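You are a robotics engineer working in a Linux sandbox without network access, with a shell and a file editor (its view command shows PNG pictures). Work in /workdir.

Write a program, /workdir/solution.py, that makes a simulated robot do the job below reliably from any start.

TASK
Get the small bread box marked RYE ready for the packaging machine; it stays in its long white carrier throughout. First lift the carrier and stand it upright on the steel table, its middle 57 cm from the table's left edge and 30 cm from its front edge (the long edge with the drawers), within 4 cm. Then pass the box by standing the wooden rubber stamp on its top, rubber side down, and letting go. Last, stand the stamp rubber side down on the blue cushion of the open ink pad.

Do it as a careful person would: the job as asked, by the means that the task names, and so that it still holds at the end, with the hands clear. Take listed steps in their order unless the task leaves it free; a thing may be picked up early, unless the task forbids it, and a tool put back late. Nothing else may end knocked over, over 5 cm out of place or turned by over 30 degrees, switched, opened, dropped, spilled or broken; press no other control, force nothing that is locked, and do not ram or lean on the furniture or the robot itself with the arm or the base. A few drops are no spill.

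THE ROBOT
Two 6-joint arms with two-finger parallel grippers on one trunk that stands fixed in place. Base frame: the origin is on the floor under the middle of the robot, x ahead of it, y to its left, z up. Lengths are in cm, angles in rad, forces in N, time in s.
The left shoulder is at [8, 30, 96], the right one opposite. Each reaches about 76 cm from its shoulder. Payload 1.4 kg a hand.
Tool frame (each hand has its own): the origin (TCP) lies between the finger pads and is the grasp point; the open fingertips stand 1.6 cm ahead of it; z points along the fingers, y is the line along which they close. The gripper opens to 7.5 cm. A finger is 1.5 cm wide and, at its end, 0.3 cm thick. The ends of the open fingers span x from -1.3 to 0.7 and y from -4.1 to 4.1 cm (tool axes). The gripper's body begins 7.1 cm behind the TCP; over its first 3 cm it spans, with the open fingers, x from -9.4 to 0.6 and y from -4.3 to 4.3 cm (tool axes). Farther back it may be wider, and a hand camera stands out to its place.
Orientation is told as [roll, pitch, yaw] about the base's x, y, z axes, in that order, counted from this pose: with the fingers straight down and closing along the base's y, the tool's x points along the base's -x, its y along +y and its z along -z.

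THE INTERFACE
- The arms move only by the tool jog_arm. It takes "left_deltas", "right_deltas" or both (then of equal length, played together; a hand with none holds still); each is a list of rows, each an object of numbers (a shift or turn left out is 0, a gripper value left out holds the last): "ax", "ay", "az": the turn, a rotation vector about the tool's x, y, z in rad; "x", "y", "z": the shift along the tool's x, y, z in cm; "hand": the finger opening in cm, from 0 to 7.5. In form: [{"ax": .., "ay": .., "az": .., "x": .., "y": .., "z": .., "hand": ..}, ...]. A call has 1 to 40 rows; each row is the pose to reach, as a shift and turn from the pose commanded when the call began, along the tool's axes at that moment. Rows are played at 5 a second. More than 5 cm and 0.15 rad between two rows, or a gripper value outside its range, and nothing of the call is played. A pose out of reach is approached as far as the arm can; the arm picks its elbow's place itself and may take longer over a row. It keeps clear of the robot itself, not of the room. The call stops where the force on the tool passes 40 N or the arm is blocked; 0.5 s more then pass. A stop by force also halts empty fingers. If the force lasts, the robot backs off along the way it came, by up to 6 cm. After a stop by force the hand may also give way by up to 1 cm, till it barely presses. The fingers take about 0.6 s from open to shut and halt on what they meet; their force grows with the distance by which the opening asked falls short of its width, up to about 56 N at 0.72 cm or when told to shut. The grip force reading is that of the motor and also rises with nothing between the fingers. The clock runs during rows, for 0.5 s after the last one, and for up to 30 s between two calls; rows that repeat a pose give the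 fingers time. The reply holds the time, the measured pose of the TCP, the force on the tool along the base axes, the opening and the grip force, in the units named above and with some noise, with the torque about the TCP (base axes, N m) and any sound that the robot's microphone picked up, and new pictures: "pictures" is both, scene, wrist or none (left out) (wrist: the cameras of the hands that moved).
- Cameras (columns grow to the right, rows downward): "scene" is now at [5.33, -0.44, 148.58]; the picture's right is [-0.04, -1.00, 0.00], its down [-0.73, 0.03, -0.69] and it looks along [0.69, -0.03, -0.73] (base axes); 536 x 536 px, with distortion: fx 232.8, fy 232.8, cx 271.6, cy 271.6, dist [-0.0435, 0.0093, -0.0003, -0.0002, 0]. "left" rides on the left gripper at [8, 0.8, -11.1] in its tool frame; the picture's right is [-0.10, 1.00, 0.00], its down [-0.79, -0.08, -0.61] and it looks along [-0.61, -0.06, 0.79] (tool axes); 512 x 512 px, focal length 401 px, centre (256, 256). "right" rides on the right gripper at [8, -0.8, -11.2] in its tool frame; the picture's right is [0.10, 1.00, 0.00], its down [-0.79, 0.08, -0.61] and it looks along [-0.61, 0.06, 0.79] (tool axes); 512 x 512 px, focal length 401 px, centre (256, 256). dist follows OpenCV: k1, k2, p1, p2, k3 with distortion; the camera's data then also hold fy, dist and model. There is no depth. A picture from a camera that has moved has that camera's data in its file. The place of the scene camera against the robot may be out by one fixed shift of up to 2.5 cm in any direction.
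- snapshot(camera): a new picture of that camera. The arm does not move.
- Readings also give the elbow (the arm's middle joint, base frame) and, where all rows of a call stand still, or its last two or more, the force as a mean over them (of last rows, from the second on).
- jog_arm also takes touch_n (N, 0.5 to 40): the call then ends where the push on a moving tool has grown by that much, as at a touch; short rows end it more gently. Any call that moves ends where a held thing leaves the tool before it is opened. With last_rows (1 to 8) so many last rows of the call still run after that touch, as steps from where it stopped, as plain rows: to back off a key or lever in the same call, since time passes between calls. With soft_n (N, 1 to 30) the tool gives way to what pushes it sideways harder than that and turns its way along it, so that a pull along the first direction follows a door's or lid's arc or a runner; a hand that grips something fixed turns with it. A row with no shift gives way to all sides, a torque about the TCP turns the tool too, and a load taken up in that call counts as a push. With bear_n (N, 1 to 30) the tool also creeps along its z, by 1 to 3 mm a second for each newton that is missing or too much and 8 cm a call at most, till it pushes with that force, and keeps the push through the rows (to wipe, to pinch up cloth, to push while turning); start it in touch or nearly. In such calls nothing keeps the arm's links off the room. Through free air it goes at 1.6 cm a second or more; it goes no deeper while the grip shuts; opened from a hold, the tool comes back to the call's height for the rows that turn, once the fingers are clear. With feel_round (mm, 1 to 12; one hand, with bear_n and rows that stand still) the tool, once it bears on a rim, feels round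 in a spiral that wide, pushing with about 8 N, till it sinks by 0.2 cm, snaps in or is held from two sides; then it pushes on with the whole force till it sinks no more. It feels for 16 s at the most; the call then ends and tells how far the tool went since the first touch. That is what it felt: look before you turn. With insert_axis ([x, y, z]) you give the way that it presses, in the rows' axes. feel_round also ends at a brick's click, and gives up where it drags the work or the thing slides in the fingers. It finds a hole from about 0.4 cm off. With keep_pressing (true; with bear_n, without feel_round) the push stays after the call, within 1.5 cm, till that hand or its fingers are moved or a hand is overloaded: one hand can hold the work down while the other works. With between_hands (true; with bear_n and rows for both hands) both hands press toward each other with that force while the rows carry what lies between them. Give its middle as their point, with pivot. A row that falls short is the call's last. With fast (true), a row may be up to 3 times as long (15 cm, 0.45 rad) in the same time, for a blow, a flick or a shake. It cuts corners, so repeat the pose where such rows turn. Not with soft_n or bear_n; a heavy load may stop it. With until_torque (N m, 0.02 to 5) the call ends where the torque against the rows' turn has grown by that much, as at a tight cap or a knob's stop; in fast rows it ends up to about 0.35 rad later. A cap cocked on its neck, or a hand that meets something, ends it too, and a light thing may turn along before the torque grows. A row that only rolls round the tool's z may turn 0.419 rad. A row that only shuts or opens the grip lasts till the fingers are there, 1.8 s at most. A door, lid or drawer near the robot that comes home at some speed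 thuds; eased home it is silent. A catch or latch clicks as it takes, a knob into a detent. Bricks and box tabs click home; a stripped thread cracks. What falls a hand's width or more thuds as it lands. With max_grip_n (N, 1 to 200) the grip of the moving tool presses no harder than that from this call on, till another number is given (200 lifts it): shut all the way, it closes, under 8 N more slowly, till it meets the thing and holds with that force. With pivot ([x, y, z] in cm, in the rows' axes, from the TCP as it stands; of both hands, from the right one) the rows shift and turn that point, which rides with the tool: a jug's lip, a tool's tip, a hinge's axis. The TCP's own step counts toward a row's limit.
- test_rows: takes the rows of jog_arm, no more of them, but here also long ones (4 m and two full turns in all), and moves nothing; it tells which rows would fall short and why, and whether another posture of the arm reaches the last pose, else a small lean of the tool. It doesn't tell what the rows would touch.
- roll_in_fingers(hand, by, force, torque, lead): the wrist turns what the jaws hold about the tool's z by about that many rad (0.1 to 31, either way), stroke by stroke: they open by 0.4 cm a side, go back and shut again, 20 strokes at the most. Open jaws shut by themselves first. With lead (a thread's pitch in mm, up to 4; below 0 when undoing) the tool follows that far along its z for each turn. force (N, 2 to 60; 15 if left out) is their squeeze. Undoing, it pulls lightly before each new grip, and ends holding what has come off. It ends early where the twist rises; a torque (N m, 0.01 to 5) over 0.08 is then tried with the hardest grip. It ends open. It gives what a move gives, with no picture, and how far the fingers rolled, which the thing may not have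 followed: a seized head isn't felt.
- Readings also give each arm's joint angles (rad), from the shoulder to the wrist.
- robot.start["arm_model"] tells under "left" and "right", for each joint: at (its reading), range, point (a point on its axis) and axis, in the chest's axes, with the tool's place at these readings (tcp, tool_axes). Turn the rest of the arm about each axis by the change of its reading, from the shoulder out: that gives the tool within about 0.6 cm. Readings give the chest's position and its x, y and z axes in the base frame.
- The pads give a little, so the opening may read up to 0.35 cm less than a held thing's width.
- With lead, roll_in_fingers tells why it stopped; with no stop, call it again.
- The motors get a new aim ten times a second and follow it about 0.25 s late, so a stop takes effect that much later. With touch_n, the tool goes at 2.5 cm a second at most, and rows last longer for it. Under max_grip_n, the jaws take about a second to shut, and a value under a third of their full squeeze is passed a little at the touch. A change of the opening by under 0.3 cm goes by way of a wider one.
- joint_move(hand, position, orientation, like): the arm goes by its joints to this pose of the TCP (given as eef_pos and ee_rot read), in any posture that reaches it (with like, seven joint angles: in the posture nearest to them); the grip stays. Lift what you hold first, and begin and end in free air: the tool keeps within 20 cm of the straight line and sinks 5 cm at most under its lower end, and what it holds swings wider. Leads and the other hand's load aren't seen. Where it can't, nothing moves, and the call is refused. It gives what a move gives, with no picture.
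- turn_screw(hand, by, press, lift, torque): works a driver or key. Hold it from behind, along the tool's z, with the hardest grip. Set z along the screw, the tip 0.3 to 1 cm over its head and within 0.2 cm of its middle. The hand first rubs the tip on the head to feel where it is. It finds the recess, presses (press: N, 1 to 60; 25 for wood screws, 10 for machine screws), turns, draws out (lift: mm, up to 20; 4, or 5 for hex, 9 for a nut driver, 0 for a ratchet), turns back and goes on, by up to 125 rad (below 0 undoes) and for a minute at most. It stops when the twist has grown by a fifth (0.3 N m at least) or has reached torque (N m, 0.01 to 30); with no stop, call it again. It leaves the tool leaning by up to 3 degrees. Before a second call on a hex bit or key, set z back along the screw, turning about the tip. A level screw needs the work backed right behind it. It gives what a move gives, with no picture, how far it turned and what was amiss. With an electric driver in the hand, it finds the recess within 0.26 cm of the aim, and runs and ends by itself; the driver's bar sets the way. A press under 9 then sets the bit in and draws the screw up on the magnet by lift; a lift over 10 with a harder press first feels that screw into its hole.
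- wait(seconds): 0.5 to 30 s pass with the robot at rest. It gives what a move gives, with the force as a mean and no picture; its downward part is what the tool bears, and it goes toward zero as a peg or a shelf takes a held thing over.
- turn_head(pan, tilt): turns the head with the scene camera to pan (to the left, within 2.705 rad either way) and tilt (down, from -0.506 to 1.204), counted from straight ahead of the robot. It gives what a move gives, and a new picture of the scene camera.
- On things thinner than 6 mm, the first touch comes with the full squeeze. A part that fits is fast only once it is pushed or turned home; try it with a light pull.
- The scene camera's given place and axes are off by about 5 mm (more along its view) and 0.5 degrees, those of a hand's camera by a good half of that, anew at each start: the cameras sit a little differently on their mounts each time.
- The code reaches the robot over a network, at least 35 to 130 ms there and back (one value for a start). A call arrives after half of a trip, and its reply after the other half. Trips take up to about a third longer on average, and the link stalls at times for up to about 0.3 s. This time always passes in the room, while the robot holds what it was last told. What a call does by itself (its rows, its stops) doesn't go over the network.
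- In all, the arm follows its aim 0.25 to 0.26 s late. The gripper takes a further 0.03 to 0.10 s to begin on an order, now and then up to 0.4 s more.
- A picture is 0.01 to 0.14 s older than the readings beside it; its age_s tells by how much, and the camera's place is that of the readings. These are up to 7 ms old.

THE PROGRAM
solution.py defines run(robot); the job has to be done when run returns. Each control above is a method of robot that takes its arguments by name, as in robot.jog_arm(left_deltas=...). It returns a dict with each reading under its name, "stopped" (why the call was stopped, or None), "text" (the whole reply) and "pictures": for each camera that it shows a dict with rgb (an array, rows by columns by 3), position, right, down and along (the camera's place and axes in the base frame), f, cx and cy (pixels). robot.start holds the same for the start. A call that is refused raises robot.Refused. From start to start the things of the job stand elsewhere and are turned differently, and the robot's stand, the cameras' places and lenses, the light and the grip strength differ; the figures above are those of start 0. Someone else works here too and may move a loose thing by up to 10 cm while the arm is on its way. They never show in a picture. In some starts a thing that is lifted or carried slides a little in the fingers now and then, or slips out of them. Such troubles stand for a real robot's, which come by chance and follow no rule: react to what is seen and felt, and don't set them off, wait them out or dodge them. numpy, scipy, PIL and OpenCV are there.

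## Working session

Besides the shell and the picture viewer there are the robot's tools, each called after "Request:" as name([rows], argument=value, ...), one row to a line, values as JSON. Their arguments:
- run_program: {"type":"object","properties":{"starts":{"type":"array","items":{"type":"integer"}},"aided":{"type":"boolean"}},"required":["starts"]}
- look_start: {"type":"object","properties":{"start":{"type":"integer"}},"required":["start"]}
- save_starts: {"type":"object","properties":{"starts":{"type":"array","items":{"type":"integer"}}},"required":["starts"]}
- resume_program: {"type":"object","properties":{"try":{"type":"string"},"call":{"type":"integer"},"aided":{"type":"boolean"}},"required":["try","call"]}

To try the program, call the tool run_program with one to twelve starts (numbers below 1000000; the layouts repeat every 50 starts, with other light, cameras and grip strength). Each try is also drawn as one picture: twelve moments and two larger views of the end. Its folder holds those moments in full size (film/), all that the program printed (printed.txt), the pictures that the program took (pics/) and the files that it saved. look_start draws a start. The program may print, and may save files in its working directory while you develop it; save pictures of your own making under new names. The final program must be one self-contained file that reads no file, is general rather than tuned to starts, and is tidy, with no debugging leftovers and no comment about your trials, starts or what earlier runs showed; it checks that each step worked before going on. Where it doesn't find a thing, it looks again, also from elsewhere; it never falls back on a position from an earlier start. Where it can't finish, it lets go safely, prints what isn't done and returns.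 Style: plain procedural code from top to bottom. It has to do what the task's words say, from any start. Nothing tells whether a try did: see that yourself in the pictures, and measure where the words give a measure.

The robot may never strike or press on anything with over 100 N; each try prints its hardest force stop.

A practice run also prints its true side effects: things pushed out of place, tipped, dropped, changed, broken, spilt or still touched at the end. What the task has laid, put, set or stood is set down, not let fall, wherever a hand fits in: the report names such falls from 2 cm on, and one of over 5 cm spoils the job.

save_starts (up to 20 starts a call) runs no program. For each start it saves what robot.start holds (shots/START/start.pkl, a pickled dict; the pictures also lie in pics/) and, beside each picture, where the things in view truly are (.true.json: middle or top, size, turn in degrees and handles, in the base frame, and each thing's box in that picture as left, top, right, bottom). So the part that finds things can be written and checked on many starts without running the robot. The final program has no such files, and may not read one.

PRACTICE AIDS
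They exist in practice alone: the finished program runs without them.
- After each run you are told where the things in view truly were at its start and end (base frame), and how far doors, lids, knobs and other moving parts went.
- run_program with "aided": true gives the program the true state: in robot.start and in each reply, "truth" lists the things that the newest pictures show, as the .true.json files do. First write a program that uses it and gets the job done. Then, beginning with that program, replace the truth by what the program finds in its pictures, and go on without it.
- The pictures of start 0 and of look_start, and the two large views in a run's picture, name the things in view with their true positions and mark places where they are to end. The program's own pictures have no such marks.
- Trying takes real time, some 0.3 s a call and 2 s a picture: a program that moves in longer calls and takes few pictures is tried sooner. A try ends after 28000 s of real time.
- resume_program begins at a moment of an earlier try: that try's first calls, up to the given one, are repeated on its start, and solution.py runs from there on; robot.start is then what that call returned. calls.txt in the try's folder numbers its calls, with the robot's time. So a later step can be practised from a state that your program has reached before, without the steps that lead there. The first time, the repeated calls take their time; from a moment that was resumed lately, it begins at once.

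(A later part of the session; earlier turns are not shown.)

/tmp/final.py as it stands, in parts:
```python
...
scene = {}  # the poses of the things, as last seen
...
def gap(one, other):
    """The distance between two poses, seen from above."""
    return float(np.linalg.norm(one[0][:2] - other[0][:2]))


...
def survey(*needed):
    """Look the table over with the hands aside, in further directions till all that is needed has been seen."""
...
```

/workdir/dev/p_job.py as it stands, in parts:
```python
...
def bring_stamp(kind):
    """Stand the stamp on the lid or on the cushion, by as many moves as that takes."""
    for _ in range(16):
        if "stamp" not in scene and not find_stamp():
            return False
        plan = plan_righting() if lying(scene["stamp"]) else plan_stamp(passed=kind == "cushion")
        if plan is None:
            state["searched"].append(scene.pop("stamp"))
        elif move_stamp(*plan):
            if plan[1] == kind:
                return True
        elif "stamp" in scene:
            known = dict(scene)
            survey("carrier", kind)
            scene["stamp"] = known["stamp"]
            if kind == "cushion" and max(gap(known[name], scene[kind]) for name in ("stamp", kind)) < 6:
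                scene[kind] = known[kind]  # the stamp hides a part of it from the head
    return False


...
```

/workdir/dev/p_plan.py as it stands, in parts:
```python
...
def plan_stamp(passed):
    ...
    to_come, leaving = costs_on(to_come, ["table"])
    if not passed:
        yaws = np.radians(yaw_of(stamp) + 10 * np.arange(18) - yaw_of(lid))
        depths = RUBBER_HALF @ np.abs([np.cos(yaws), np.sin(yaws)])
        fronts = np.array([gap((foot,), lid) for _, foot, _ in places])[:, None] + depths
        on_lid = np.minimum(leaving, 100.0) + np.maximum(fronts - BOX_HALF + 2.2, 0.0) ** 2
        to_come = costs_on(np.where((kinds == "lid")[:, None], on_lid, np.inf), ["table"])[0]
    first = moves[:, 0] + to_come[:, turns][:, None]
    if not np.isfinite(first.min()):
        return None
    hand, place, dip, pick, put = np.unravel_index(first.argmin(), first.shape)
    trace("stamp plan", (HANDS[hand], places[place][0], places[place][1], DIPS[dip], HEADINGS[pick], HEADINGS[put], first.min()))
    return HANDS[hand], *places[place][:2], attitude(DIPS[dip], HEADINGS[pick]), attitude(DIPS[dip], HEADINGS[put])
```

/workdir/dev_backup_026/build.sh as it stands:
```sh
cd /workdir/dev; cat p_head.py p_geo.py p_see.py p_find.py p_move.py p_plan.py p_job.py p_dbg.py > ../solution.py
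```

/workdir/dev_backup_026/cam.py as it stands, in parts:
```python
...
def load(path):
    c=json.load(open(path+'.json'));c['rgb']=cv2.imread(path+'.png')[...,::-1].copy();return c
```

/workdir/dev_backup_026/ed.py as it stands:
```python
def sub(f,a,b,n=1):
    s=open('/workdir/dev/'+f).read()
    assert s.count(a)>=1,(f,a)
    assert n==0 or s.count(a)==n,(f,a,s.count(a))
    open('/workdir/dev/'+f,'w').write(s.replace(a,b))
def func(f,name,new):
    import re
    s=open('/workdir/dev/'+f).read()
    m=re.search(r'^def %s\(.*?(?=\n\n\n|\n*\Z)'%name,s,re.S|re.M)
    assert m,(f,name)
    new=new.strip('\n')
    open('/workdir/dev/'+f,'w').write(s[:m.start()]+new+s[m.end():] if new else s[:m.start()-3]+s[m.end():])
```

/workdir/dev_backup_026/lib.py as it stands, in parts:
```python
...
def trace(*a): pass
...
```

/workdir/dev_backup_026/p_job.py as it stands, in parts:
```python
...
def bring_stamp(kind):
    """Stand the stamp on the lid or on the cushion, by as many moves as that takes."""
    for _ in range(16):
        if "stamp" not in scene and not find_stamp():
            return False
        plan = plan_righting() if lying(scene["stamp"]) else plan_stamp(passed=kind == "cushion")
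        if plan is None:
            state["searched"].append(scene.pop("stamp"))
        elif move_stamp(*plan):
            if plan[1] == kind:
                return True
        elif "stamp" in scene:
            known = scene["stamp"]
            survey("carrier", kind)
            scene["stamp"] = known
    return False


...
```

Request:
run_program(starts=[201,219,152,155,157,163], aided=true)

```text
start 201: the program ran to its end; ended at 662 s after 240 calls; force stops 0; side effects: stamp tipped; stamp was dropped, not set down; rubber stamp was let fall 6 cm into its place; picture: runs/029_start201/film.png
truly, at the start (base frame, cm): walled loaf carrier middle [58.2, -15.1, 92.9], turned 0.0 degrees; buffer table top [90.0, -29.0, 86.0], turned -90.0 degrees; rubber stamp middle [55.0, 20.2, 89.9], turned -166.0 degrees; small rye bread box middle [58.7, -15.0, 92.0], turned -90.0 degrees; ink pad top [72.4, 24.5, 87.4], turned 176.0 degrees; ink pad middle [72.2, 20.9, 86.8], turned 176.0 degrees; tool drawer middle [67.5, 6.0, 74.3], slid to 0.0 (shut 0.0, open 36.0)
truly, at the end (base frame, cm): walled loaf carrier middle [78.6, -14.3, 92.9], turned 8.0 degrees; buffer table top [90.0, -29.0, 86.0], turned -90.0 degrees; rubber stamp middle [72.1, 29.6, 88.2], turned -179.0 degrees; small rye bread box middle [79.2, -14.1, 92.0], turned -82.0 degrees; ink pad top [72.4, 24.5, 87.4], turned 176.0 degrees
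truly, parts that move: tool drawer slides from 0 (shut) to 360 (open) mm: 0 at the start, 0 to 0 on the way, 0 at the end; supply drawer slides from 0 (shut) to 360 (open) mm: 0 at the start, 0 to 0 on the way, 0 at the end; feed pusher slides from 0 (shut) to 1280 (open) mm: 0 at the start, 0 to 0 on the way, 0 at the end
Not done: standing the stamp on the ink pad

start 219: the program ran to its end; ended at 783 s after 308 calls; force stops 0; side effects: stamp tipped; picture: runs/029_start219/film.png
truly, at the start (base frame, cm): walled loaf carrier middle [51.9, -20.1, 92.9], turned 0.0 degrees; buffer table top [85.0, -34.0, 86.0], turned -90.0 degrees; rubber stamp middle [50.4, 15.5, 89.9], turned -56.0 degrees; small rye bread box middle [52.4, -20.0, 92.0], turned -90.0 degrees; ink pad top [59.8, 11.0, 87.4], turned -90.0 degrees; ink pad middle [63.4, 11.0, 86.8], turned -90.0 degrees; tool drawer middle [62.5, 1.0, 74.3], slid to 0.0 (shut 0.0, open 36.0); small white bread box middle [79.4, 21.0, 91.5], turned -92.0 degrees
truly, at the end (base frame, cm): walled loaf carrier middle [74.5, -17.9, 92.9], turned 5.0 degrees; rubber stamp middle [60.7, 12.2, 89.0], turned -80.0 degrees; small rye bread box middle [75.0, -17.8, 92.0], turned -85.0 degrees; ink pad top [59.8, 11.0, 87.4], turned -90.0 degrees
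truly, parts that move: tool drawer slides from 0 (shut) to 360 (open) mm: 0 at the start, 0 to 0 on the way, 0 at the end; supply drawer slides from 0 (shut) to 360 (open) mm: 0 at the start, 0 to 0 on the way, 0 at the end; feed pusher slides from 0 (shut) to 1280 (open) mm: 0 at the start, 0 to 0 on the way, 0 at the end
Not done: standing the stamp on the ink pad

start 152: the program ran to its end; ended at 390 s after 177 calls; force stops 0; side effects: stamp tipped; picture: runs/029_start152/film.png
truly, at the start (base frame, cm): walled loaf carrier middle [51.0, -15.1, 92.9], turned 0.0 degrees; buffer table top [80.0, -29.0, 86.0], turned -90.0 degrees; rubber stamp middle [43.5, 13.5, 89.9], turned -169.0 degrees; small rye bread box middle [51.5, -15.0, 92.0], turned -90.0 degrees; ink pad top [62.8, 23.0, 87.4], turned 41.0 degrees; ink pad middle [60.4, 25.7, 86.8], turned 41.0 degrees; tool drawer middle [57.5, 6.0, 74.3], slid to 0.0 (shut 0.0, open 36.0); small white bread box middle [78.5, 26.0, 91.5], turned -92.0 degrees
truly, at the end (base frame, cm): walled loaf carrier middle [70.6, -15.0, 92.9], turned 0.0 degrees; buffer table top [80.0, -29.0, 86.0], turned -90.0 degrees; rubber stamp middle [67.4, -20.2, 98.7], turned 163.0 degrees; small rye bread box middle [71.1, -14.9, 92.0], turned -90.0 degrees; ink pad top [62.8, 23.0, 87.4], turned 41.0 degrees
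truly, parts that move: tool drawer slides from 0 (shut) to 360 (open) mm: 0 at the start, 0 to 0 on the way, 0 at the end; supply drawer slides from 0 (shut) to 360 (open) mm: 0 at the start, 0 to 0 on the way, 0 at the end; feed pusher slides from 0 (shut) to 1280 (open) mm: 0 at the start, 0 to 0 on the way, 0 at the end
Not done: passing the box; standing the stamp on the ink pad

start 155: the program ran to its end; ended at 427 s after 205 calls; force stops 0; side effects: none; picture: runs/029_start155/film.png
truly, at the start (base frame, cm): walled loaf carrier middle [54.5, -16.2, 92.9], turned 0.0 degrees; buffer table top [80.0, -39.0, 86.0], turned -90.0 degrees; rubber stamp middle [47.2, 17.5, 89.9], turned 154.0 degrees; small rye bread box middle [55.0, -16.1, 92.0], turned -90.0 degrees; ink pad top [66.6, 11.4, 87.4], turned 72.0 degrees; ink pad middle [63.2, 12.5, 86.8], turned 72.0 degrees; tool drawer middle [57.5, -4.0, 74.3], slid to 0.0 (shut 0.0, open 36.0); small white bread box middle [82.0, 24.9, 91.5], turned -92.0 degrees
truly, at the end (base frame, cm): walled loaf carrier middle [69.7, -24.5, 92.9], turned 0.0 degrees; buffer table top [80.0, -39.0, 86.0], turned -90.0 degrees; rubber stamp middle [66.5, 11.2, 91.3], turned -109.0 degrees; small rye bread box middle [70.3, -24.4, 92.0], turned -90.0 degrees; ink pad top [66.6, 11.4, 87.4], turned 72.0 degrees
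truly, parts that move: tool drawer slides from 0 (shut) to 360 (open) mm: 0 at the start, 0 to 0 on the way, 0 at the end; supply drawer slides from 0 (shut) to 360 (open) mm: 0 at the start, 0 to 0 on the way, 0 at the end; feed pusher slides from 0 (shut) to 1280 (open) mm: 0 at the start, 0 to 0 on the way, 0 at the end
Done.

start 157: the program ran to its end; ended at 701 s after 267 calls; force stops 0; side effects: rubber stamp was let fall 3 cm into its place; picture: runs/029_start157/film.png
truly, at the start (base frame, cm): walled loaf carrier middle [44.4, -15.1, 92.9], turned 0.0 degrees; buffer table top [75.0, -29.0, 86.0], turned -90.0 degrees; rubber stamp middle [40.3, 20.8, 89.9], turned -175.0 degrees; small rye bread box middle [44.9, -15.0, 92.0], turned -90.0 degrees; ink pad top [58.1, 22.2, 87.4], turned 174.0 degrees; ink pad middle [57.7, 18.6, 86.8], turned 174.0 degrees; supply drawer middle [52.5, -64.0, 74.3], slid to 0.0 (shut 0.0, open 36.0); tool drawer middle [52.5, 6.0, 74.3], slid to 0.0 (shut 0.0, open 36.0); small white bread box middle [71.9, 26.0, 91.5], turned -92.0 degrees; bread block middle [75.0, -50.0, 91.9]
truly, at the end (base frame, cm): walled loaf carrier middle [65.8, -16.2, 92.9], turned 0.0 degrees; buffer table top [75.0, -29.0, 86.0], turned -90.0 degrees; rubber stamp middle [54.5, 22.1, 91.4], turned -178.0 degrees; small rye bread box middle [66.3, -16.0, 92.0], turned -90.0 degrees; ink pad top [58.1, 22.2, 87.4], turned 174.0 degrees; ink pad middle [57.7, 18.6, 86.8], turned 174.0 degrees
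truly, parts that move: supply drawer slides from 0 (shut) to 360 (open) mm: 0 at the start, 0 to 0 on the way, 0 at the end; tool drawer slides from 0 (shut) to 360 (open) mm: 0 at the start, 0 to 0 on the way, 0 at the end; feed pusher slides from 0 (shut) to 1280 (open) mm: 0 at the start, 0 to 0 on the way, 0 at the end
Not done: standing the stamp on the ink pad

start 163: the program ran to its end; ended at 501 s after 197 calls; force stops 0; side effects: stamp tipped; rubber stamp was let fall 4 cm into its place; picture: runs/029_start163/film.png
truly, at the start (base frame, cm): walled loaf carrier middle [50.4, -25.1, 92.9], turned 0.0 degrees; buffer table top [80.0, -39.0, 86.0], turned -90.0 degrees; rubber stamp middle [46.0, 11.9, 89.9], turned -31.0 degrees; small rye bread box middle [50.9, -25.0, 92.0], turned -90.0 degrees; ink pad top [64.1, 6.8, 87.4], turned 16.0 degrees; ink pad middle [63.1, 10.3, 86.8], turned 16.0 degrees; tool drawer middle [57.5, -4.0, 74.3], slid to 0.0 (shut 0.0, open 36.0); small white bread box middle [77.9, 16.0, 91.5], turned -92.0 degrees
truly, at the end (base frame, cm): walled loaf carrier middle [69.9, -24.4, 92.9], turned 0.0 degrees; buffer table top [80.0, -39.0, 86.0], turned -90.0 degrees; rubber stamp middle [60.8, 11.5, 88.4], turned 17.0 degrees; small rye bread box middle [70.4, -24.2, 92.0], turned -90.0 degrees; ink pad top [64.1, 6.8, 87.4], turned 16.0 degrees
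truly, parts that move: tool drawer slides from 0 (shut) to 360 (open) mm: 0 at the start, 0 to 0 on the way, 0 at the end; supply drawer slides from 0 (shut) to 360 (open) mm: 0 at the start, 0 to 0 on the way, 0 at the end; feed pusher slides from 0 (shut) to 1280 (open) mm: 0 at the start, 0 to 0 on the way, 0 at the end
Not done: standing the stamp on the ink pad
```

```bash
cd /workdir/dev; cat > t_sslip.py <<'E'
import pickle,glob,numpy as np
n=0;m=0
for d in sorted(glob.glob('../runs/02[0-8]_*')+glob.glob('../runs/01[5-9]_*')):
    try: L=pickle.load(open(d+'/log.pkl','rb'));TR=pickle.load(open(d+'/trace.pkl','rb'))
    except Exception: continue
    n+=1;t0={};s=None
    for i,(name,r,*_) in enumerate(L):
        if name!='jog_arm': continue
        for h in('left','right'):
            w=r[h+'_gripper_width']
            if 2<w<3.6 and h not in t0: t0[h]=(r['clock'],np.array(r[h+'_eef_pos']));m+=1
            elif h in t0 and w>7: del t0[h]
            elif h in t0 and w<1:
                after=[t for x in L[i:i+12] for t in x[1].get('truth',[]) if t['name']=='rubber stamp']
                kind=[v[1] for k,nm,v in TR if nm=='stamp plan' and k<i][-1]
                print(d[-11:],kind,'%.0fs'%(r['clock']-t0[h][0]),'from',t0[h][1].round(),'at',np.round(r[h+'_eef_pos']),'->',after and (after[-1]['centre'],after[-1].get('tilt')));del t0[h]
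print(n,'runs',m,'grips')
E
python3 t_sslip.py
cat > brief2.sh <<'E'
grep -v '^#\|white bread\|bread block\|walled\|stamp near\|stamp held\|target now\|carry\|lid close' $1/log.txt | sed -n "/${2:-FAKE}/,\$p" | sed 's/{carrier.*cushion/{cushion/;s/boxes: ([^)]*)//' | cut -c1-150 | awk '/= rubber/{r=$0; next} {if(r!=""){print r; r=""}; print}'
E
bash brief2.sh ../runs/029_start157 | tail -50
```

```text
017_start21 cushion 4s from [ 43. -19.  93.] at [ 49.  -8. 102.] -> ([42.4, -21.8, 88.2], 108)
020_start62 lid 4s from [49.  1. 93.] at [ 52.  -9. 103.] -> ([43.1, 5.8, 88.2], 108)
020_start62 table 3s from [ 66. -11. 104.] at [ 66. -11. 108.] -> ([64.4, -10.8, 101.4], 0)
021_start71 table 2s from [ 66. -10. 104.] at [ 66. -10. 107.] -> ([65.3, -10.0, 101.4], 0)
021_start71 table 11s from [ 67.  -9. 104.] at [ 60. -11. 107.] -> ([61.6, -10.9, 101.4], 0)
28_start201 table 3s from [ 77. -13. 105.] at [ 77. -13. 108.] -> ([76.7, -13.7, 101.4], 0)
88 runs 258 grips
>> lowered None
>> stamp put (<47.8 3.1 84.3 y164 t2>, 0.85)
>> stamp plan (left, cushion, [57.79, 21.4, 87.4], 35, -30, -20, 3.15)
>> cushion close <56.9 22.0 90.2 y171 t5>
>> stamp first (<47.2 1.0 88.7 y161 t6>, 0.85)
      = rubber stamp [56.0, 22.8, 95.2] y173.0 t2
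>> FAKE drop (cushion, True)
      = rubber stamp [54.5, 22.1, 91.4] y-178.0 t3
>> lowered None
>> survey {carrier: <65.7 -17.2 86.0 y-0 t0>, lid: <66.3 -16.9 97.5 y-0 t0>, , stamp: <55.9 22.0 86.0 y2 t0>}
>> stamp plan (left, cushion, [57.79, 21.4, 87.4], 35, 0, -10, 3.80)
>> cushion close None
>> cushion close None
>> survey {carrier: <65.7 -17.2 86.0 y-0 t0>, lid: <66.2 -16.9 97.5 y-0 t0>, , stamp: <55.9 22.1 86.0 y3 t0>}
>> stamp plan (left, cushion, [57.79, 21.4, 87.4], 35, 0, -10, 3.80)
>> cushion close None
>> cushion close None
>> survey {carrier: <65.7 -17.2 86.0 y-0 t0>, lid: <66.3 -17.0 97.5 y-0 t0>, , stamp: <55.9 22.1 86.0 y3 t0>}
>> stamp plan (left, cushion, [57.79, 21.4, 87.4], 35, 0, -10, 3.80)
>> cushion close None
>> cushion close None
>> survey {carrier: <65.7 -17.2 86.0 y-0 t0>, lid: <66.4 -17.0 97.5 y-0 t0>, , stamp: <56.0 22.1 86.0 y3 t0>}
>> stamp plan (left, cushion, [57.79, 21.4, 87.4], 35, 0, -10, 3.80)
>> cushion close None
>> cushion close None
>> survey {carrier: <65.7 -17.2 86.0 y-0 t0>, lid: <66.2 -16.9 97.5 y-1 t0>, , stamp: <55.9 22.1 86.0 y2 t0>}
>> stamp plan (left, cushion, [57.79, 21.4, 87.4], 35, 0, -10, 3.80)
>> cushion close None
>> cushion close None
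>> survey {carrier: <65.7 -17.2 86.0 y-0 t0>, lid: <66.3 -16.9 97.5 y-1 t0>, , stamp: <55.9 22.0 86.0 y2 t0>}
>> stamp plan (left, cushion, [57.79, 21.4, 87.4], 35, 0, -10, 3.80)
>> cushion close None
>> cushion close None
>> survey {carrier: <65.7 -17.2 86.0 y-0 t0>, lid: <66.2 -16.9 97.5 y-0 t0>, , stamp: <55.8 22.1 86.0 y2 t0>}
>> stamp plan (left, cushion, [57.79, 21.4, 87.4], 35, 0, -10, 3.80)
>> cushion close None
>> cushion close None
>> survey {carrier: <65.8 -17.2 86.0 y-0 t0>, lid: <66.3 -16.9 97.5 y-0 t0>, , stamp: <55.9 22.0 86.0 y3 t0>}
>> stamp plan (left, cushion, [57.79, 21.4, 87.4], 35, 0, -10, 3.80)
>> cushion close None
>> cushion close None
>> survey {carrier: <65.7 -17.2 86.0 y-0 t0>, lid: <66.3 -17.0 97.5 y-0 t0>, , stamp: <55.9 22.1 86.0 y3 t0>}
>> stamp plan (left, cushion, [57.79, 21.4, 87.4], 35, 0, -10, 3.80)
>> cushion close None
>> cushion close None
>> survey {carrier: <65.7 -17.2 86.0 y-0 t0>, lid: <66.3 -16.9 97.5 y-0 t0>, , stamp: <55.9 22.0 86.0 y3 t0>}
>> stamp plan (left, cushion, [57.79, 21.4, 87.4], 35, 0, -10, 3.80)
>> cushion close None
>> cushion close None
>> survey {carrier: <65.8 -17.2 86.0 y-0 t0>, lid: <66.4 -17.0 97.5 y-0 t0>, , stamp: <56.0 22.0 86.0 y3 t0>}
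```

```bash
cd /workdir/dev; for s in 201 163 219; do echo == $s; bash brief2.sh ../runs/029_start$s 'FAKE drop (cushion' | sed 's/{carrier.*t0>, ,//' | head -24; done; echo == 152;  bash brief2.sh ../runs/029_start152 | sed 's/{carrier.*t0>, ,//' | head -30
```

```text
== 201
>> FAKE drop (cushion, True)
      = rubber stamp [72.1, 29.6, 88.2] y-179.0 t107
>> lowered None
>> survey {cushion: <72.6 24.2 87.4 y174 t0>, , stamp: <86.5 33.7 86.0 y21 t0>}
>> survey {cushion: <72.6 24.3 87.4 y174 t0>, , stamp: <88.7 -47.1 86.0 y147 t0>}
>> survey {cushion: <72.6 24.3 87.4 y173 t0>, , stamp: <73.3 29.5 86.0 y106 t0>}
>> stamp plan (left, table, [56.99, 31.11, 86.0], 30, -10, 30, 11.71)
>> stamp first (<73.2 25.3 89.1 y-179 t106>, 0.85)
>> survey {cushion: <72.6 24.3 87.4 y174 t0>, }
>> righting plan None
>> survey {cushion: <72.6 24.3 87.4 y173 t0>, , stamp: <73.6 29.4 86.0 y107 t0>}
>> stamp plan (left, table, [56.99, 31.11, 86.0], 30, 0, 30, 12.08)
>> stamp first (<73.4 25.4 89.1 y-179 t107>, 0.85)
>> survey {cushion: <72.6 24.2 87.4 y172 t0>, }
>> righting plan None
>> survey {cushion: <72.6 24.2 87.4 y171 t0>, }
>> stamp plan (right, table, [56.98, 13.11, 86.0], 4, 10, 10, 18.90)
>> stamp first (<68.9 -17.3 102.2 y105 t102>, 0.69)
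>> survey {cushion: <72.6 24.2 87.4 y173 t0>, }
>> righting plan None
>> survey {cushion: <72.6 24.2 87.4 y172 t0>, , stamp: <73.3 29.5 86.0 y106 t0>}
>> stamp plan (left, table, [56.99, 31.11, 86.0], 30, -10, 30, 11.83)
>> stamp first (<73.2 25.2 89.1 y-179 t106>, 0.85)
>> survey {cushion: <72.7 24.2 87.4 y173 t0>, }
== 163
>> FAKE drop (cushion, True)
      = rubber stamp [60.8, 11.5, 88.4] y17.0 t102
>> lowered None
>> survey {cushion: <65.3 5.8 87.4 y20 t0>, , stamp: <62.8 11.0 86.0 y111 t0>}
>> stamp plan (left, table, [53.61, 20.83, 86.0], 35, 0, -40, 8.61)
>> stamp first (<62.3 7.8 88.1 y-165 t100>, 0.84)
>> survey {cushion: <65.3 5.8 87.4 y20 t0>, }
>> righting plan None
>> survey {cushion: <65.0 5.7 87.4 y17 t0>, , stamp: <79.0 -57.7 86.0 y-44 t0>}
>> survey {cushion: <65.3 5.9 87.4 y20 t0>, , stamp: <79.6 22.6 86.0 y13 t0>}
>> survey {cushion: <65.0 5.7 87.4 y16 t0>, }
>> stamp plan (right, cushion, [64.99, 5.7, 87.4], 22, 10, 30, 6.14)
>> cushion close <65.0 7.1 87.4 y16 t2>
>> stamp first (<66.8 -22.5 93.6 y88 t2>, 0.31)
>> stamp first (<71.2 -29.6 91.9 y20 t7>, 0.32)
>> survey {cushion: <65.0 5.7 87.4 y15 t0>, }
== 219
>> FAKE drop (cushion, True)
      = rubber stamp [60.7, 12.2, 89.0] y-80.0 t88
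>> lowered None
>> survey  stamp: <60.3 12.9 86.0 y107 t0>}
>> stamp plan (left, cushion, [59.95, 12.03, 87.4], 35, -10, -30, 3.84)
>> cushion close None
>> cushion close None
>> survey  stamp: <60.3 12.8 86.0 y98 t0>}
>> stamp plan (left, cushion, [59.95, 12.03, 87.4], 35, -10, -30, 3.84)
>> cushion close None
>> cushion close None
>> survey  stamp: <60.2 12.8 86.0 y101 t0>}
>> stamp plan (left, cushion, [59.95, 12.03, 87.4], 35, -10, -30, 3.84)
>> cushion close None
>> cushion close None
>> survey  stamp: <60.4 12.8 86.0 y96 t0>}
>> stamp plan (left, cushion, [59.95, 12.03, 87.4], 35, -10, -30, 3.84)
>> cushion close None
>> cushion close None
>> survey  stamp: <60.3 12.9 86.0 y107 t0>}
>> stamp plan (left, cushion, [59.95, 12.03, 87.4], 35, -10, -30, 3.84)
>> cushion close None
>> cushion close None
>> survey  stamp: <60.3 12.8 86.0 y96 t0>}
== 152
>> FAKE drop (lid, False)
      = rubber stamp [67.4, -20.2, 98.7] y163.0 t96
>> lowered None
>> survey {cushion: <62.5 22.9 87.4 y42 t0>, }
>> stamp plan (right, lid, [69.99, -15.38, 97.5], 18, 10, 10, 16.85)
>> stamp first (<63.1 -14.7 96.4 y75 t3>, 0.36)
>> stamp first (<61.5 -15.4 97.6 y72 t6>, 0.37)
>> survey {cushion: <62.5 22.9 87.4 y42 t0>, , stamp: <78.9 33.5 86.0 y21 t0>}
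>> survey {cushion: <62.5 22.9 87.4 y42 t0>, , stamp: <83.4 -25.7 86.0 y-109 t0>}
>> survey {cushion: <62.5 22.9 87.4 y42 t0>, }
>> stamp plan (left, table, [46.91, -14.55, 86.0], 35, -10, -40, 20.62)
>> stamp first (<63.4 23.6 93.8 y160 t104>, 0.72)
>> survey {cushion: <62.5 22.9 87.4 y42 t0>, }
>> righting plan None
>> survey {cushion: <62.5 22.9 87.4 y42 t0>, }
```

```bash
cd /workdir/dev; python3 - <<'E'
from ed import *
sub('p_job.py','''            known = dict(scene)
            survey("carrier", kind)
            scene["stamp"] = known["stamp"]
            if kind == "cushion" and max(gap(known[name], scene[kind]) for name in ("stamp", kind)) < 6:
                scene[kind] = known[kind]  # the stamp hides a part of it from the head
''','''            known = scene["stamp"]
            survey("carrier", kind)
            scene["stamp"] = known
''')
sub('p_plan.py','''    if not np.isfinite(first.min()):
''','''    if cushion and gap(stamp, cushion) < 7:
        first[:, kinds == "cushion"] = np.inf  # the stamp hides a part of it, so it can't be measured
    if not np.isfinite(first.min()):
''')
E
cat t_right.py
```

```text
from lib import *
state.update(missed=[],searched=[]);rng=np.random.default_rng(int(sys.argv[1]))
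for k in map(int,sys.argv[2:]):
    t=json.load(open('../shots/%d/pics/000_scene.true.json'%k));t=t if isinstance(t,list) else t['things']
    T={x['name']+('T' if 'top' in x else ''):x for x in t}
    if not all(n in T for n in ('ink padT','rubber stamp')): continue
    P=lambda n,z:(np.r_[(T[n].get('centre') or T[n]['top'])[:2],z],turn(T[n].get('yaw',0)))
    scene.clear();scene.update(table=(np.array(T['buffer tableT']['top'])+[-39,71,0],np.eye(3)),carrier=P('walled loaf carrier',86),cushion=P('ink padT',87.4),stamp=P('rubber stamp',86),boxes=[P(n,86) for n in('small white bread box','bread block') if n in T])
    end,g=plan_carry();scene['carrier']=end;scene['lid']=(end[0]+LID_IN_CARRIER,end[1])
    for trial in range(3):
        while 1:
            p=scene['table'][0]+[rng.uniform(5,22),-rng.uniform(15,65),0]
            if lift_needed((p,np.eye(3)),np.zeros((1,3)),[b for b in obstacles(False) if b[2]>86],4)<0: break
        rest=[ON_ITS_SIDE,ON_ITS_END][rng.integers(2)];scene['stamp']=placed((p,turn(rng.uniform(0,360))),rest)
        out='%2d %s dir %.0f t%.0f:'%(k,p[:2].round(),bearing(scene['stamp'][1][:,2]),tilt_of(scene['stamp']));t0=time.time()
        for n in range(5):
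            p=plan_righting()
            if p is None: out+=' NONE';break
            out+=' %s %s d%.0f>%.0f h%.0f>%.0f |'%(p[0][0],p[2][:2].round(),dip_of((0,p[3])),dip_of((0,p[4])),heading_of((0,p[3])),heading_of((0,p[4])))
            scene['stamp']=(p[2],p[4]@p[3].T@scene['stamp'][1])
            if not lying(scene['stamp']): out+=' UP';break
        print(out,'%.0fs'%(time.time()-t0))
```

```bash
cd /workdir/dev; ls; cat build.sh; cat final.py; wc -l p_*.py
```

```text
aim.py
ba.py
base.py
brief.sh
brief2.sh
build.sh
cal.py
cal_stamp.py
cam.py
e.py
e1.py
e2.py
e3.py
e4.py
e5.py
ed.py
exp.sh
final.py
kin.py
lib.py
m.png
mm.py
mont.py
old_job.txt
p_aid.py
p_dbg.py
p_find.py
p_geo.py
p_head.py
p_job.py
p_move.py
p_plan.py
p_see.py
pnp1.py
reach.py
scan.py
show.py
stiff.py
sum.py
t_again.py
t_block.py
t_bolt.py
t_bolt2.py
t_car.py
t_cfar.py
t_cfar2.py
t_close.py
t_cshow.py
t_cush.py
t_deep.py
t_err.py
t_far.py
t_goal.py
t_head.py
t_leak.py
t_lift.py
t_light.py
t_moved.py
t_onc.py
t_onc2.py
t_one.py
t_p1.py
t_plan.py
t_reach.py
t_rect.py
t_right.py
t_sfar.py
t_slip.py
t_sslip.py
t_stamp.py
t_syn.py
t_tab.py
t_yaw.py
tab.py
x1.py
x2.py
x3.py
x4.py
z.png
z1.png
z2.png
z3.png
z4.png
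zoom.py
cd /workdir/dev; cat p_head.py p_geo.py p_see.py p_find.py p_move.py p_plan.py p_job.py p_dbg.py > ../solution.py
"""final.py [out]: the parts without their debugging lines"""
import re,sys,ast
src=''.join(open('/workdir/dev/%s.py'%p).read() for p in 'p_head p_geo p_see p_find p_move p_plan p_job'.split())
src=''.join(l for l in src.splitlines(True) if not re.match(r'\s*(if DEBUG:|trace\()',l))
assert 'DEBUG' not in src and 'trace' not in src
tree=ast.parse(src)
for n,l in enumerate(src.splitlines(),1):
    if len(l)>120: print('long',n,len(l))
names=[n.id for n in ast.walk(tree) if isinstance(n,ast.Name) and isinstance(n.ctx,ast.Load)]
for node in tree.body:
    defs=[node.name] if isinstance(node,ast.FunctionDef) else [n.id for n in ast.walk(node) if isinstance(n,ast.Name) and isinstance(n.ctx,ast.Store)] if isinstance(node,ast.Assign) else []
    for d in defs:
        if d not in names and d!='run': print('unused',d)
    if isinstance(node,ast.FunctionDef):
        loc={n.id for n in ast.walk(node) if isinstance(n,ast.Name) and isinstance(n.ctx,ast.Store)}|{a.arg for n in ast.walk(node) if isinstance(n,ast.arguments) for a in n.args}
        use={n.id for n in ast.walk(node) if isinstance(n,ast.Name) and isinstance(n.ctx,ast.Load)}
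        if loc-use-{'_'}: print('unused local',node.name,loc-use-{'_'})
open(sys.argv[1] if len(sys.argv)>1 else '/workdir/solution.py','w').write(src);print(len(src.splitlines()),'lines')
  138 p_aid.py
   49 p_dbg.py
  368 p_find.py
  136 p_geo.py
   62 p_head.py
  278 p_job.py
  227 p_move.py
  290 p_plan.py
  149 p_see.py
 1697 total
```

```bash
cd /workdir/dev; cat p_head.py p_plan.py
```

```text
"""Move the bread carrier to its place, pass the RYE box with the stamp, put the stamp on the ink pad.

Lengths are in cm. Headings, dips and yaws are in degrees. A pose is a pair (position, rotation matrix).
The head camera finds things roughly; a hand's camera then measures them against that hand.
"""
import itertools

import cv2
import numpy as np
from scipy.optimize import least_squares
from scipy.spatial.transform import Rotation

STEPS = ("standing the carrier in its place", "passing the box", "standing the stamp on the ink pad")
HANDS = ("left", "right")
UP = np.array([0.0, 0.0, 1.0])

# The workplace
TABLE_Z = 86.0
GOAL_FROM_FRONT, GOAL_FROM_LEFT = 30.0, 57.0
BOX_TOP, BOX_HALF, RING_RADIUS = 11.5, 6.0, 3.1
CUSHION_TOP, CUSHION_HALF = 1.4, np.array([4.8, 2.9])
PAD_HALF = np.array([5.5, 10.8])  # with the open lid, on whichever side it lies

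# The carrier in its own frame: origin on the table under its middle, x to its back, y to its left
END_WALL_Y = {"left": 19.0, "right": -18.65}
FRONT_WALL_BACK, FRONT_WALL_TOP, RIGHT_WALL_TOP = -5.9, 11.85, 13.8
CARRIER_HALF = np.array([7.3, 19.35])
BOLT_GAP = 4.87
BOLTS = np.array([[-6.7, y, z] for y in (18.06, 6.19, -5.93, -17.03) for z in (10.33, 10.33 - BOLT_GAP)])
LID_IN_CARRIER = np.array([0.5, 0.1, 11.5])
LOAD_PER_HAND = 5.6
LIFT_HEIGHT, CARRY_HEIGHT = 6.0, 3.6  # at the outset, and where the arms are stretched

# The stamp in its own frame: origin in the middle of the rubber, x along the block
HANDLE = np.array([[1.6, 0.89], [3.64, 0.69], [5.37, 1.39], [5.98, 1.59], [6.9, 1.5], [7.34, 1.14], [7.8, 0.0]])
BLOCK_HALF, RUBBER_HALF = np.array([3.1, 1.6]), np.array([2.9, 1.4])
RUBBER_TOP, BLOCK_TOP, KNOB_Z = 0.34, 1.6, 6.3
STANDING = np.zeros(3), np.eye(3)
ON_ITS_SIDE = np.array([-3.0, 0.0, 1.6]), np.array([[0.0, 0.0, 1.0], [1.0, 0.0, 0.0], [0.0, 1.0, 0.0]])
ON_ITS_END = np.array([-2.4, 0.0, 3.4]), Rotation.from_euler("y", 107, degrees=True).as_matrix()
RESTS = ((STANDING, 180), (ON_ITS_SIDE, 360), (ON_ITS_END, 360))

# The arms
SWIVEL = {"left": np.array([6.0, 30.0, 96.0]), "right": np.array([6.0, -30.0, 96.0])}
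UPPER_ARM, FOREARM, WRIST_LINK = 26.4, 25.2, 7.4
WRIST_IN_TOOL = np.array([-4.4, 0.0, -16.6])
STIFFNESS = (1000.0, 8000.0, 8000.0)  # wrist, elbow, shoulder in N cm per rad
OPEN = 7.5
KNOB_IN_TOOL = np.array([-0.3, 0.0, -0.6])
HAND_POINTS = np.array([[x, y * side, z] for side in (-1, 1) for x, y, z in (
    (0.7, 4.1, 1.6), (-1.3, 4.1, 1.6), (0.7, 5.2, -3.0), (0.7, 6.3, -6.0),  # fingers
    (0.7, 6.3, -9.5), (0.7, 2.0, -7.5), (-9.4, 4.3, -7.1), (-9.4, 4.3, -11.0), (-1.0, 3.5, -17.0),  # body
    (4.5, 1.5, -12.0), (9.3, 2.3, -10.0), (9.0, 2.3, -13.0))])  # camera
DIPS, STEEP_DIPS, HEADINGS = (4, 9, 14, 18, 22, 26, 30, 35, 42), (50, 60, 72, 85, 92, 100), np.arange(-70, 91, 10)

# The cameras
GOOD_FIT, FAIR_FIT = 0.5, 0.33
EDGE_GLARE = 0.4  # by how much the bright table seems to overlap the dark floor
HEAD_VIEWS = ((0.08, 0.87), (0.3, 0.95), (-0.15, 0.8), (0.1, 1.1))

state = {}  # the robot, its last reading and the poses that its hands are commanded to
scene = {}  # the poses of the things, as last seen


# ---------------------------------------------------------------- carrying the carrier

def carrier_goal():
    return scene["table"][0] + scene["table"][1] @ [GOAL_FROM_FRONT, -GOAL_FROM_LEFT, 0.0]


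def off_goal():
    return np.linalg.norm((scene["carrier"][0] - carrier_goal())[:2])


def wall_grip(hand, dip):
    """A pinch on an end wall, in the carrier's frame, with the inner finger just over the front wall."""
    depth = np.interp(dip, (15, 35), (2.9, 4.2)) if hand == "left" else 4.0
    slope = np.radians(dip)
    z = FRONT_WALL_TOP + (0.0 if hand == "left" else 0.4) - depth * np.tan(slope) + 0.65 / np.cos(slope)
    return np.array([FRONT_WALL_BACK + depth, END_WALL_Y[hand], z]), attitude(dip, 0)


def plan_carry():
    """The pose to stand the carrier in and the grips to hold it by, which keep both arms within reach."""
    goal = carrier_goal()
    nearer = toward_arm("left", goal)
    others = [block for block in obstacles() if block[2] > TABLE_Z and gap(block[0], scene["carrier"]) > 19]
    rim = rectangle_outline(CARRIER_HALF)(UP)[::4, :3]
    plans = []
    for short, yaw in itertools.product(np.arange(0, 3.5, 0.4), range(-4, 17, 4)):
        end = goal + short * nearer, scene["table"][1] @ turn(yaw)
        crowded = sum(lift_needed(end, rim, others, margin) > 0 for margin in (0.5, 1.5))
        cost = 0.4 * short ** 2 + 0.04 * abs(yaw) + 2.0 * crowded
        grips = {}
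        for hand, dips, weight in (("left", (35, 30, 25, 20, 15), 0.04), ("right", (30, 20, 10), 0.015)):
            poses = [placed(end, wall_grip(hand, dip)) for dip in dips]
            costs = [weight * (dips[0] - dip) + min(strain(hand, pose), 50 - 10 * min(spare_reach(hand, pose), 0))
                     for dip, pose in zip(dips, poses)]
            cost, grips[hand] = cost + min(costs), wall_grip(hand, dips[np.argmin(costs)])
        plans.append((cost, end, grips))
    return min(plans, key=lambda plan: plan[0])[1:]


def carrier_by_hands():
    """Bring both hands before the carrier and measure it against each. None if it isn't found."""
    for back, height in ((14.0, 15.0), (17.0, 15.5), (15.0, 17.0)):
        carrier = scene["carrier"]
        travel({hand: placed(carrier, (np.array([-back, y, height]), attitude(43, 0)))
                for hand, y in zip(HANDS, (13.0, -12.5))})
        scene.update(zip(("carrier", "lid"), carrier_from_afar(look("scene"), scene["table"]) or ()))
        if gap(carrier, scene["carrier"]) < 2:
            seen = {hand: carrier_close(look(hand), scene["carrier"]) for hand in HANDS}
            if all(seen.values()) and gap(*seen.values()) < 7:
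                seen = {hand: (levelled(hand, pose)[0], pose[1]) for hand, pose in seen.items()}
                state["reads_high"] = {hand: pose[0][2] - TABLE_Z for hand, pose in seen.items()}
                correct_head((scene["carrier"][0] - between(*seen.values(), 0.5)[0]) * [1, 1, 0])
                return seen
    return None


def pinch_walls(seen, grips):
    """Take hold of both end walls of the carrier as each hand has seen it."""
    above = {}
    for hand, grip in grips.items():
        level = seen[hand][0], turn(yaw_of(seen[hand]))
        above[hand] = placed(level, shifted(grip, 3.0 * UP))[0], between(level, seen[hand], 0.8)[1] @ grip[1]
    if not (follow({hand: [backed_off((pose[0], state["aim"][hand][1]), 12.0, 3.5), backed_off(pose, 4.0, 2.8), pose]
                    for hand, pose in above.items()}, step=2.5) and settle(above, 0.5)):
        return False
    send({hand: shifted(state["aim"][hand], -3.7 * UP) for hand in HANDS}, step=1.0)
    set_jaws(HANDS, 0.0, max_grip_n=200)
    return all(0.4 < opening(hand) < 1.3 for hand in HANDS)


def within_reach(frame, grips):
    """The frame, drawn toward the robot as far as the arms need in order to hold it."""
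    nearer = toward_arm("left", frame[0])
    for short in np.arange(0, 12, 0.2):
        trial = shifted(frame, nearer * short)
        if all(spare_reach(hand, placed(trial, grip)) > 0.15 for hand, grip in grips.items()):
            break
    return trial


def wall_level(hand, grip):
    """How high the nearest bolt lies in the hand's picture, in cm: it sinks as the wall slides in the fingers."""
    if opening(hand) < 0.4:
        return None
    view, tool = look(hand), measured(hand)
    view.update(eye=placed(grip, relative(tool, (view["eye"], tool[1])))[0], axes=view["axes"] @ tool[1] @ grip[1].T)
    return bolt_level(view, BOLTS[0 if hand == "left" else 6])


def lift_and_stand(end, grips):
    """Carry the pinched carrier low over the table and stand it down. False if it slid in a hand on the way.

    The moves are brisk, because a loaded arm that lingers behind its command counts as blocked.
    """
    start = scene["carrier"]
    held = {hand: relative(start, measured(hand)) for hand in HANDS}
    levels = {hand: wall_level(hand, grips[hand]) for hand in HANDS}
    trim, slid = dict.fromkeys(HANDS, 0.0), dict.fromkeys(HANDS, 0.0)

    def raised(frame, height):
        return within_reach(shifted(frame, height * UP), held)

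    def holding(hand, frame):
        return shifted(placed(frame, held[hand]), slid[hand] * UP)

    def bearing_up(hand, frame):
        return shifted(against_sag(hand, holding(hand, frame), LOAD_PER_HAND), trim[hand] * UP)

    first = raised(start, np.interp(gap(start, end), (5, 14), (CARRY_HEIGHT, LIFT_HEIGHT)))
    last = raised(end, CARRY_HEIGHT)
    shares = np.linspace(0, 1, int(gap(first, last) / 4.5 + 1.6))
    for frame in [raised(start, 2.0)] + [between(first, last, share) for share in shares]:
        if not send({hand: bearing_up(hand, frame) for hand in HANDS}, step=2.4, caution=0):
            break
        for hand in HANDS:
            trim[hand] = np.clip(trim[hand] + 0.4 * (holding(hand, frame)[0] - measured(hand)[0])[2], -1.5, 2.0)
            level = wall_level(hand, grips[hand])
            if opening(hand) < 0.4:
                slid[hand] = CARRY_HEIGHT
            elif level is not None and levels[hand] is not None:  # either bolt of the pair may have been seen
                slid[hand] = max(wrap(levels[hand] - level - 1.4, BOLT_GAP) + 1.4, 0.0)
        trace("carry", (levels, slid))
        if max(slid.values()) > 1.2:
            break
    else:
        frame = raised(end, -0.3)
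        follow({hand: [bearing_up(hand, raised(end, 1.0)), holding(hand, frame)] for hand in HANDS},
               step=1.8, caution=0)
    scene["carrier"] = np.r_[frame[0][:2], TABLE_Z], frame[1]
    for _ in range(2):
        floors = {hand: TABLE_Z + held[hand][0][2] + slid[hand] for hand in HANDS if opening(hand) > 0.4}
        if any(measured(hand)[0][2] > floor + 0.5 for hand, floor in floors.items()):
            send({hand: (np.r_[measured(hand)[0][:2], floor - 0.5], measured(hand)[1])
                  for hand, floor in floors.items()}, step=1.5, caution=0)
    return max(slid.values()) <= 1.2


def release_walls():
    let_go(HANDS)
    follow({hand: [backed_off(measured(hand), 2.0, 4.5), backed_off(measured(hand), 12.0, 7.0)] for hand in HANDS},
           step=2.0)


def place_carrier():
    """The first step. True once the carrier has been lifted and stands in its place."""
    lifted = False
    for attempt in range(10):
        seen = carrier_by_hands()
        trace("carrier by hands", seen)
        end, grips = plan_carry()
        trace("carry plan", (end, grips))
        carried = False
        if seen:
            if pinch_walls(seen, grips):
                lifted, carried = True, lift_and_stand(end, grips)
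            release_walls()
        if not survey("carrier"):
            return False
        trace("off goal", scene["carrier"][0] - carrier_goal())
        if lifted and (carried or attempt > 4) and off_goal() < min(3.1 + 0.15 * attempt, 4.0):
            return True
    return False


# ---------------------------------------------------------------- planning the stamp's way

def on_knob(knob, axes):
    return knob - axes @ KNOB_IN_TOOL, axes


def stance_cost(hand, pose, blocks):
    """The cost of holding the knob at this tool pose, by the arm's posture and by how near it comes to things."""
    cost = strain(hand, shifted(pose, 2.0 * UP))
    if np.isfinite(cost):
        cost += 4.0 * np.exp(-spare_reach(hand, shifted(pose, (3.5 + max(state["reads_high"][hand], 0)) * UP)) / 1.2)
        points = HAND_POINTS + (HAND_POINTS[:, 2:] > -4) * (3.0 * UP @ pose[1]) * (dip_of(pose) > 45)
        poses = pose, drawn_back(pose, 4.0), drawn_back(pose, 8.0)
        for margin, penalty in ((3.0, 0.5), (2.0, 1.5), (1.0, np.inf)):
            if all(lift_needed(each, points, blocks, margin) <= 0 for each in poses):
                break
            cost += penalty
    return cost


def stance_costs(hand, foot, blocks):
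    """For each dip and heading, the cost of holding the stamp with this hand while it stands at this place."""
    costs = np.full((len(DIPS), len(HEADINGS)), np.inf)
    for (row, dip), (column, heading) in itertools.product(enumerate(DIPS), enumerate(HEADINGS)):
        askew = heading - bearing(foot - SWIVEL[hand])
        if abs(askew) <= 48:
            pose = on_knob(foot + KNOB_Z * UP, attitude(dip, heading))
            costs[row, column] = stance_cost(hand, pose, blocks) + 0.0006 * askew ** 2 + 0.003 * (dip - 38) ** 2
    return costs


def missed_cost(hand, dip):
    """The extra cost of a pick that is like one that has just failed."""
    return sum(1.5 + 2.0 * (abs(dip - tried) < 3) for other, tried in state["missed"] if other == hand)


def free_spots(blocks):
    """Places near the table's front where the stamp can be set down on its way."""
    table = scene["table"]
    spots = [table[0] + table[1] @ [x, -y, 0.0] for x in (6.0, 12.0) for y in np.arange(11.0, 85.0, 9.0)]
    raised = [block for block in blocks if block[2] > TABLE_Z]
    return [spot for spot in spots if lift_needed((spot, np.eye(3)), np.zeros((1, 3)), raised, 6.0) < 0]


def plan_righting():
    """A move that stands the lying stamp up, or else one that lays it down handier for that. None if there is none."""
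    stamp, blocks, plans = scene["stamp"], obstacles(with_stamp=False), []
    spots = free_spots(blocks)
    for hand, dip, askew in itertools.product(HANDS, STEEP_DIPS, (0, -30, 30, 150, 180, 210)):
        pick = on_knob(knob_of(stamp), attitude(dip, bearing(stamp[1][:, 2]) + askew))
        cost = stance_cost(hand, pick, blocks) + missed_cost(hand, dip) + 0.04 * abs(wrap(askew)) + 0.02 * (92 - dip)
        if not np.isfinite(cost):
            continue
        for spot in spots:
            outward = bearing(spot - SWIVEL[hand])
            for heading in range(-45, 46, 15) if askew == 0 and dip > 80 else ():
                put = on_knob(spot + KNOB_Z * UP, attitude(dip - tilt_of(stamp) + 7, heading))
                plans.append((cost + stance_cost(hand, put, blocks), (hand, "table", spot, pick[1], put[1])))
            for heading in outward + np.arange(-90, 91, 30):
                knob = spot + UP * HANDLE[:, 1].max() + 3.0 * turn(heading - askew)[:, 0]
                put = on_knob(knob, attitude(dip, heading))
                then = min(strain(other, on_knob(knob, attitude(85, bearing(knob - SWIVEL[other])))) for other in HANDS)
                extra = 8.0 + then + 0.0004 * wrap(heading - askew - outward, 360) ** 2
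                if np.isfinite(extra):
                    move = hand, "table", placed(put, relative(pick, stamp))[0], pick[1], put[1]
                    plans.append((cost + extra + stance_cost(hand, put, blocks), move))
    cost, plan = min(plans, key=lambda plan: plan[0], default=(np.inf, None))
    trace("righting plan", plan and (cost, *plan[:3], dip_of(plan[2:4]), heading_of(plan[2:4]), dip_of(plan[3:]), heading_of(plan[3:])))
    return plan if np.isfinite(cost) else None


def plan_stamp(passed):
    """The first move of the cheapest way to the box's lid, unless it is passed, and on to the cushion, or None.

    The knob is round, so each move may turn the stamp; in the end it has to lie along the cushion.
    """
    stamp, lid, cushion = scene["stamp"], scene["lid"], scene.get("cushion")
    blocks = obstacles(with_stamp=False)
    places = [("here", stamp[0], 0.0)]
    places += [("table", spot, 1.0 * (relative(scene["table"], (spot, UP))[0][0] < 9)) for spot in free_spots(blocks)]
    if not passed:
        places.append(("lid", lid[0], 0.0))
        places += [("lid", lid[0] + off * toward_arm(hand, lid[0]), off ** 2 / 4)
                   for hand in HANDS for off in (1.4, 2.7)]
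    if cushion:
        places.append(("cushion", cushion[0], 0.0))
    kinds = np.array([kind for kind, _, _ in places])
    stances = np.array([[stance_costs(hand, foot, blocks) for _, foot, _ in places] for hand in HANDS])
    stances[:, 0] += np.array([[missed_cost(hand, dip) for dip in DIPS] for hand in HANDS])[..., None]
    turns = np.rint((HEADINGS - HEADINGS[:, None]) / 10).astype(int) % 18
    # moves[hand, from, to, dip, heading at the pick, heading at the place]
    moves = stances[:, :, None, :, :, None] + stances[:, None, :, :, None, :] + 3.0
    moves += np.array([extra for _, _, extra in places])[:, None, None, None]
    moves[:, :, 0] = np.inf
    by_turn = np.stack([moves[..., turns == k].min(axis=(0, 3, 4), initial=np.inf) for k in range(18)], axis=-1)
    onward = (np.arange(18)[:, None] + np.arange(18)) % 18

    def costs_on(arrived, through):
        """For each place and turn so far, the cost still to come for a stamp that has just been stood there."""
        costs = arrived
        for _ in range(3):
            leaving = (by_turn[:, :, None] + costs[:, onward]).min(axis=(1, 3))
            costs = np.where(np.isin(kinds, through)[:, None], leaving, arrived)
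        return costs, leaving

    to_come = np.full((len(places), 18), np.inf)
    if cushion:
        askew = np.abs(wrap(yaw_of(stamp) + 10 * np.arange(18) - yaw_of(cushion)))
        to_come[-1] = np.where(askew < 11, 0.1 * askew, np.inf)
    to_come, leaving = costs_on(to_come, ["table"])
    if not passed:
        yaws = np.radians(yaw_of(stamp) + 10 * np.arange(18) - yaw_of(lid))
        depths = RUBBER_HALF @ np.abs([np.cos(yaws), np.sin(yaws)])
        fronts = np.array([gap((foot,), lid) for _, foot, _ in places])[:, None] + depths
        on_lid = np.minimum(leaving, 100.0) + np.maximum(fronts - BOX_HALF + 2.2, 0.0) ** 2
        to_come = costs_on(np.where((kinds == "lid")[:, None], on_lid, np.inf), ["table"])[0]
    first = moves[:, 0] + to_come[:, turns][:, None]
    if cushion and gap(stamp, cushion) < 7:
        first[:, kinds == "cushion"] = np.inf  # the stamp hides a part of it, so it can't be measured
    if not np.isfinite(first.min()):
        return None
    hand, place, dip, pick, put = np.unravel_index(first.argmin(), first.shape)
    trace("stamp plan", (HANDS[hand], places[place][0], places[place][1], DIPS[dip], HEADINGS[pick], HEADINGS[put], first.min()))
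    return HANDS[hand], *places[place][:2], attitude(DIPS[dip], HEADINGS[pick]), attitude(DIPS[dip], HEADINGS[put])
```

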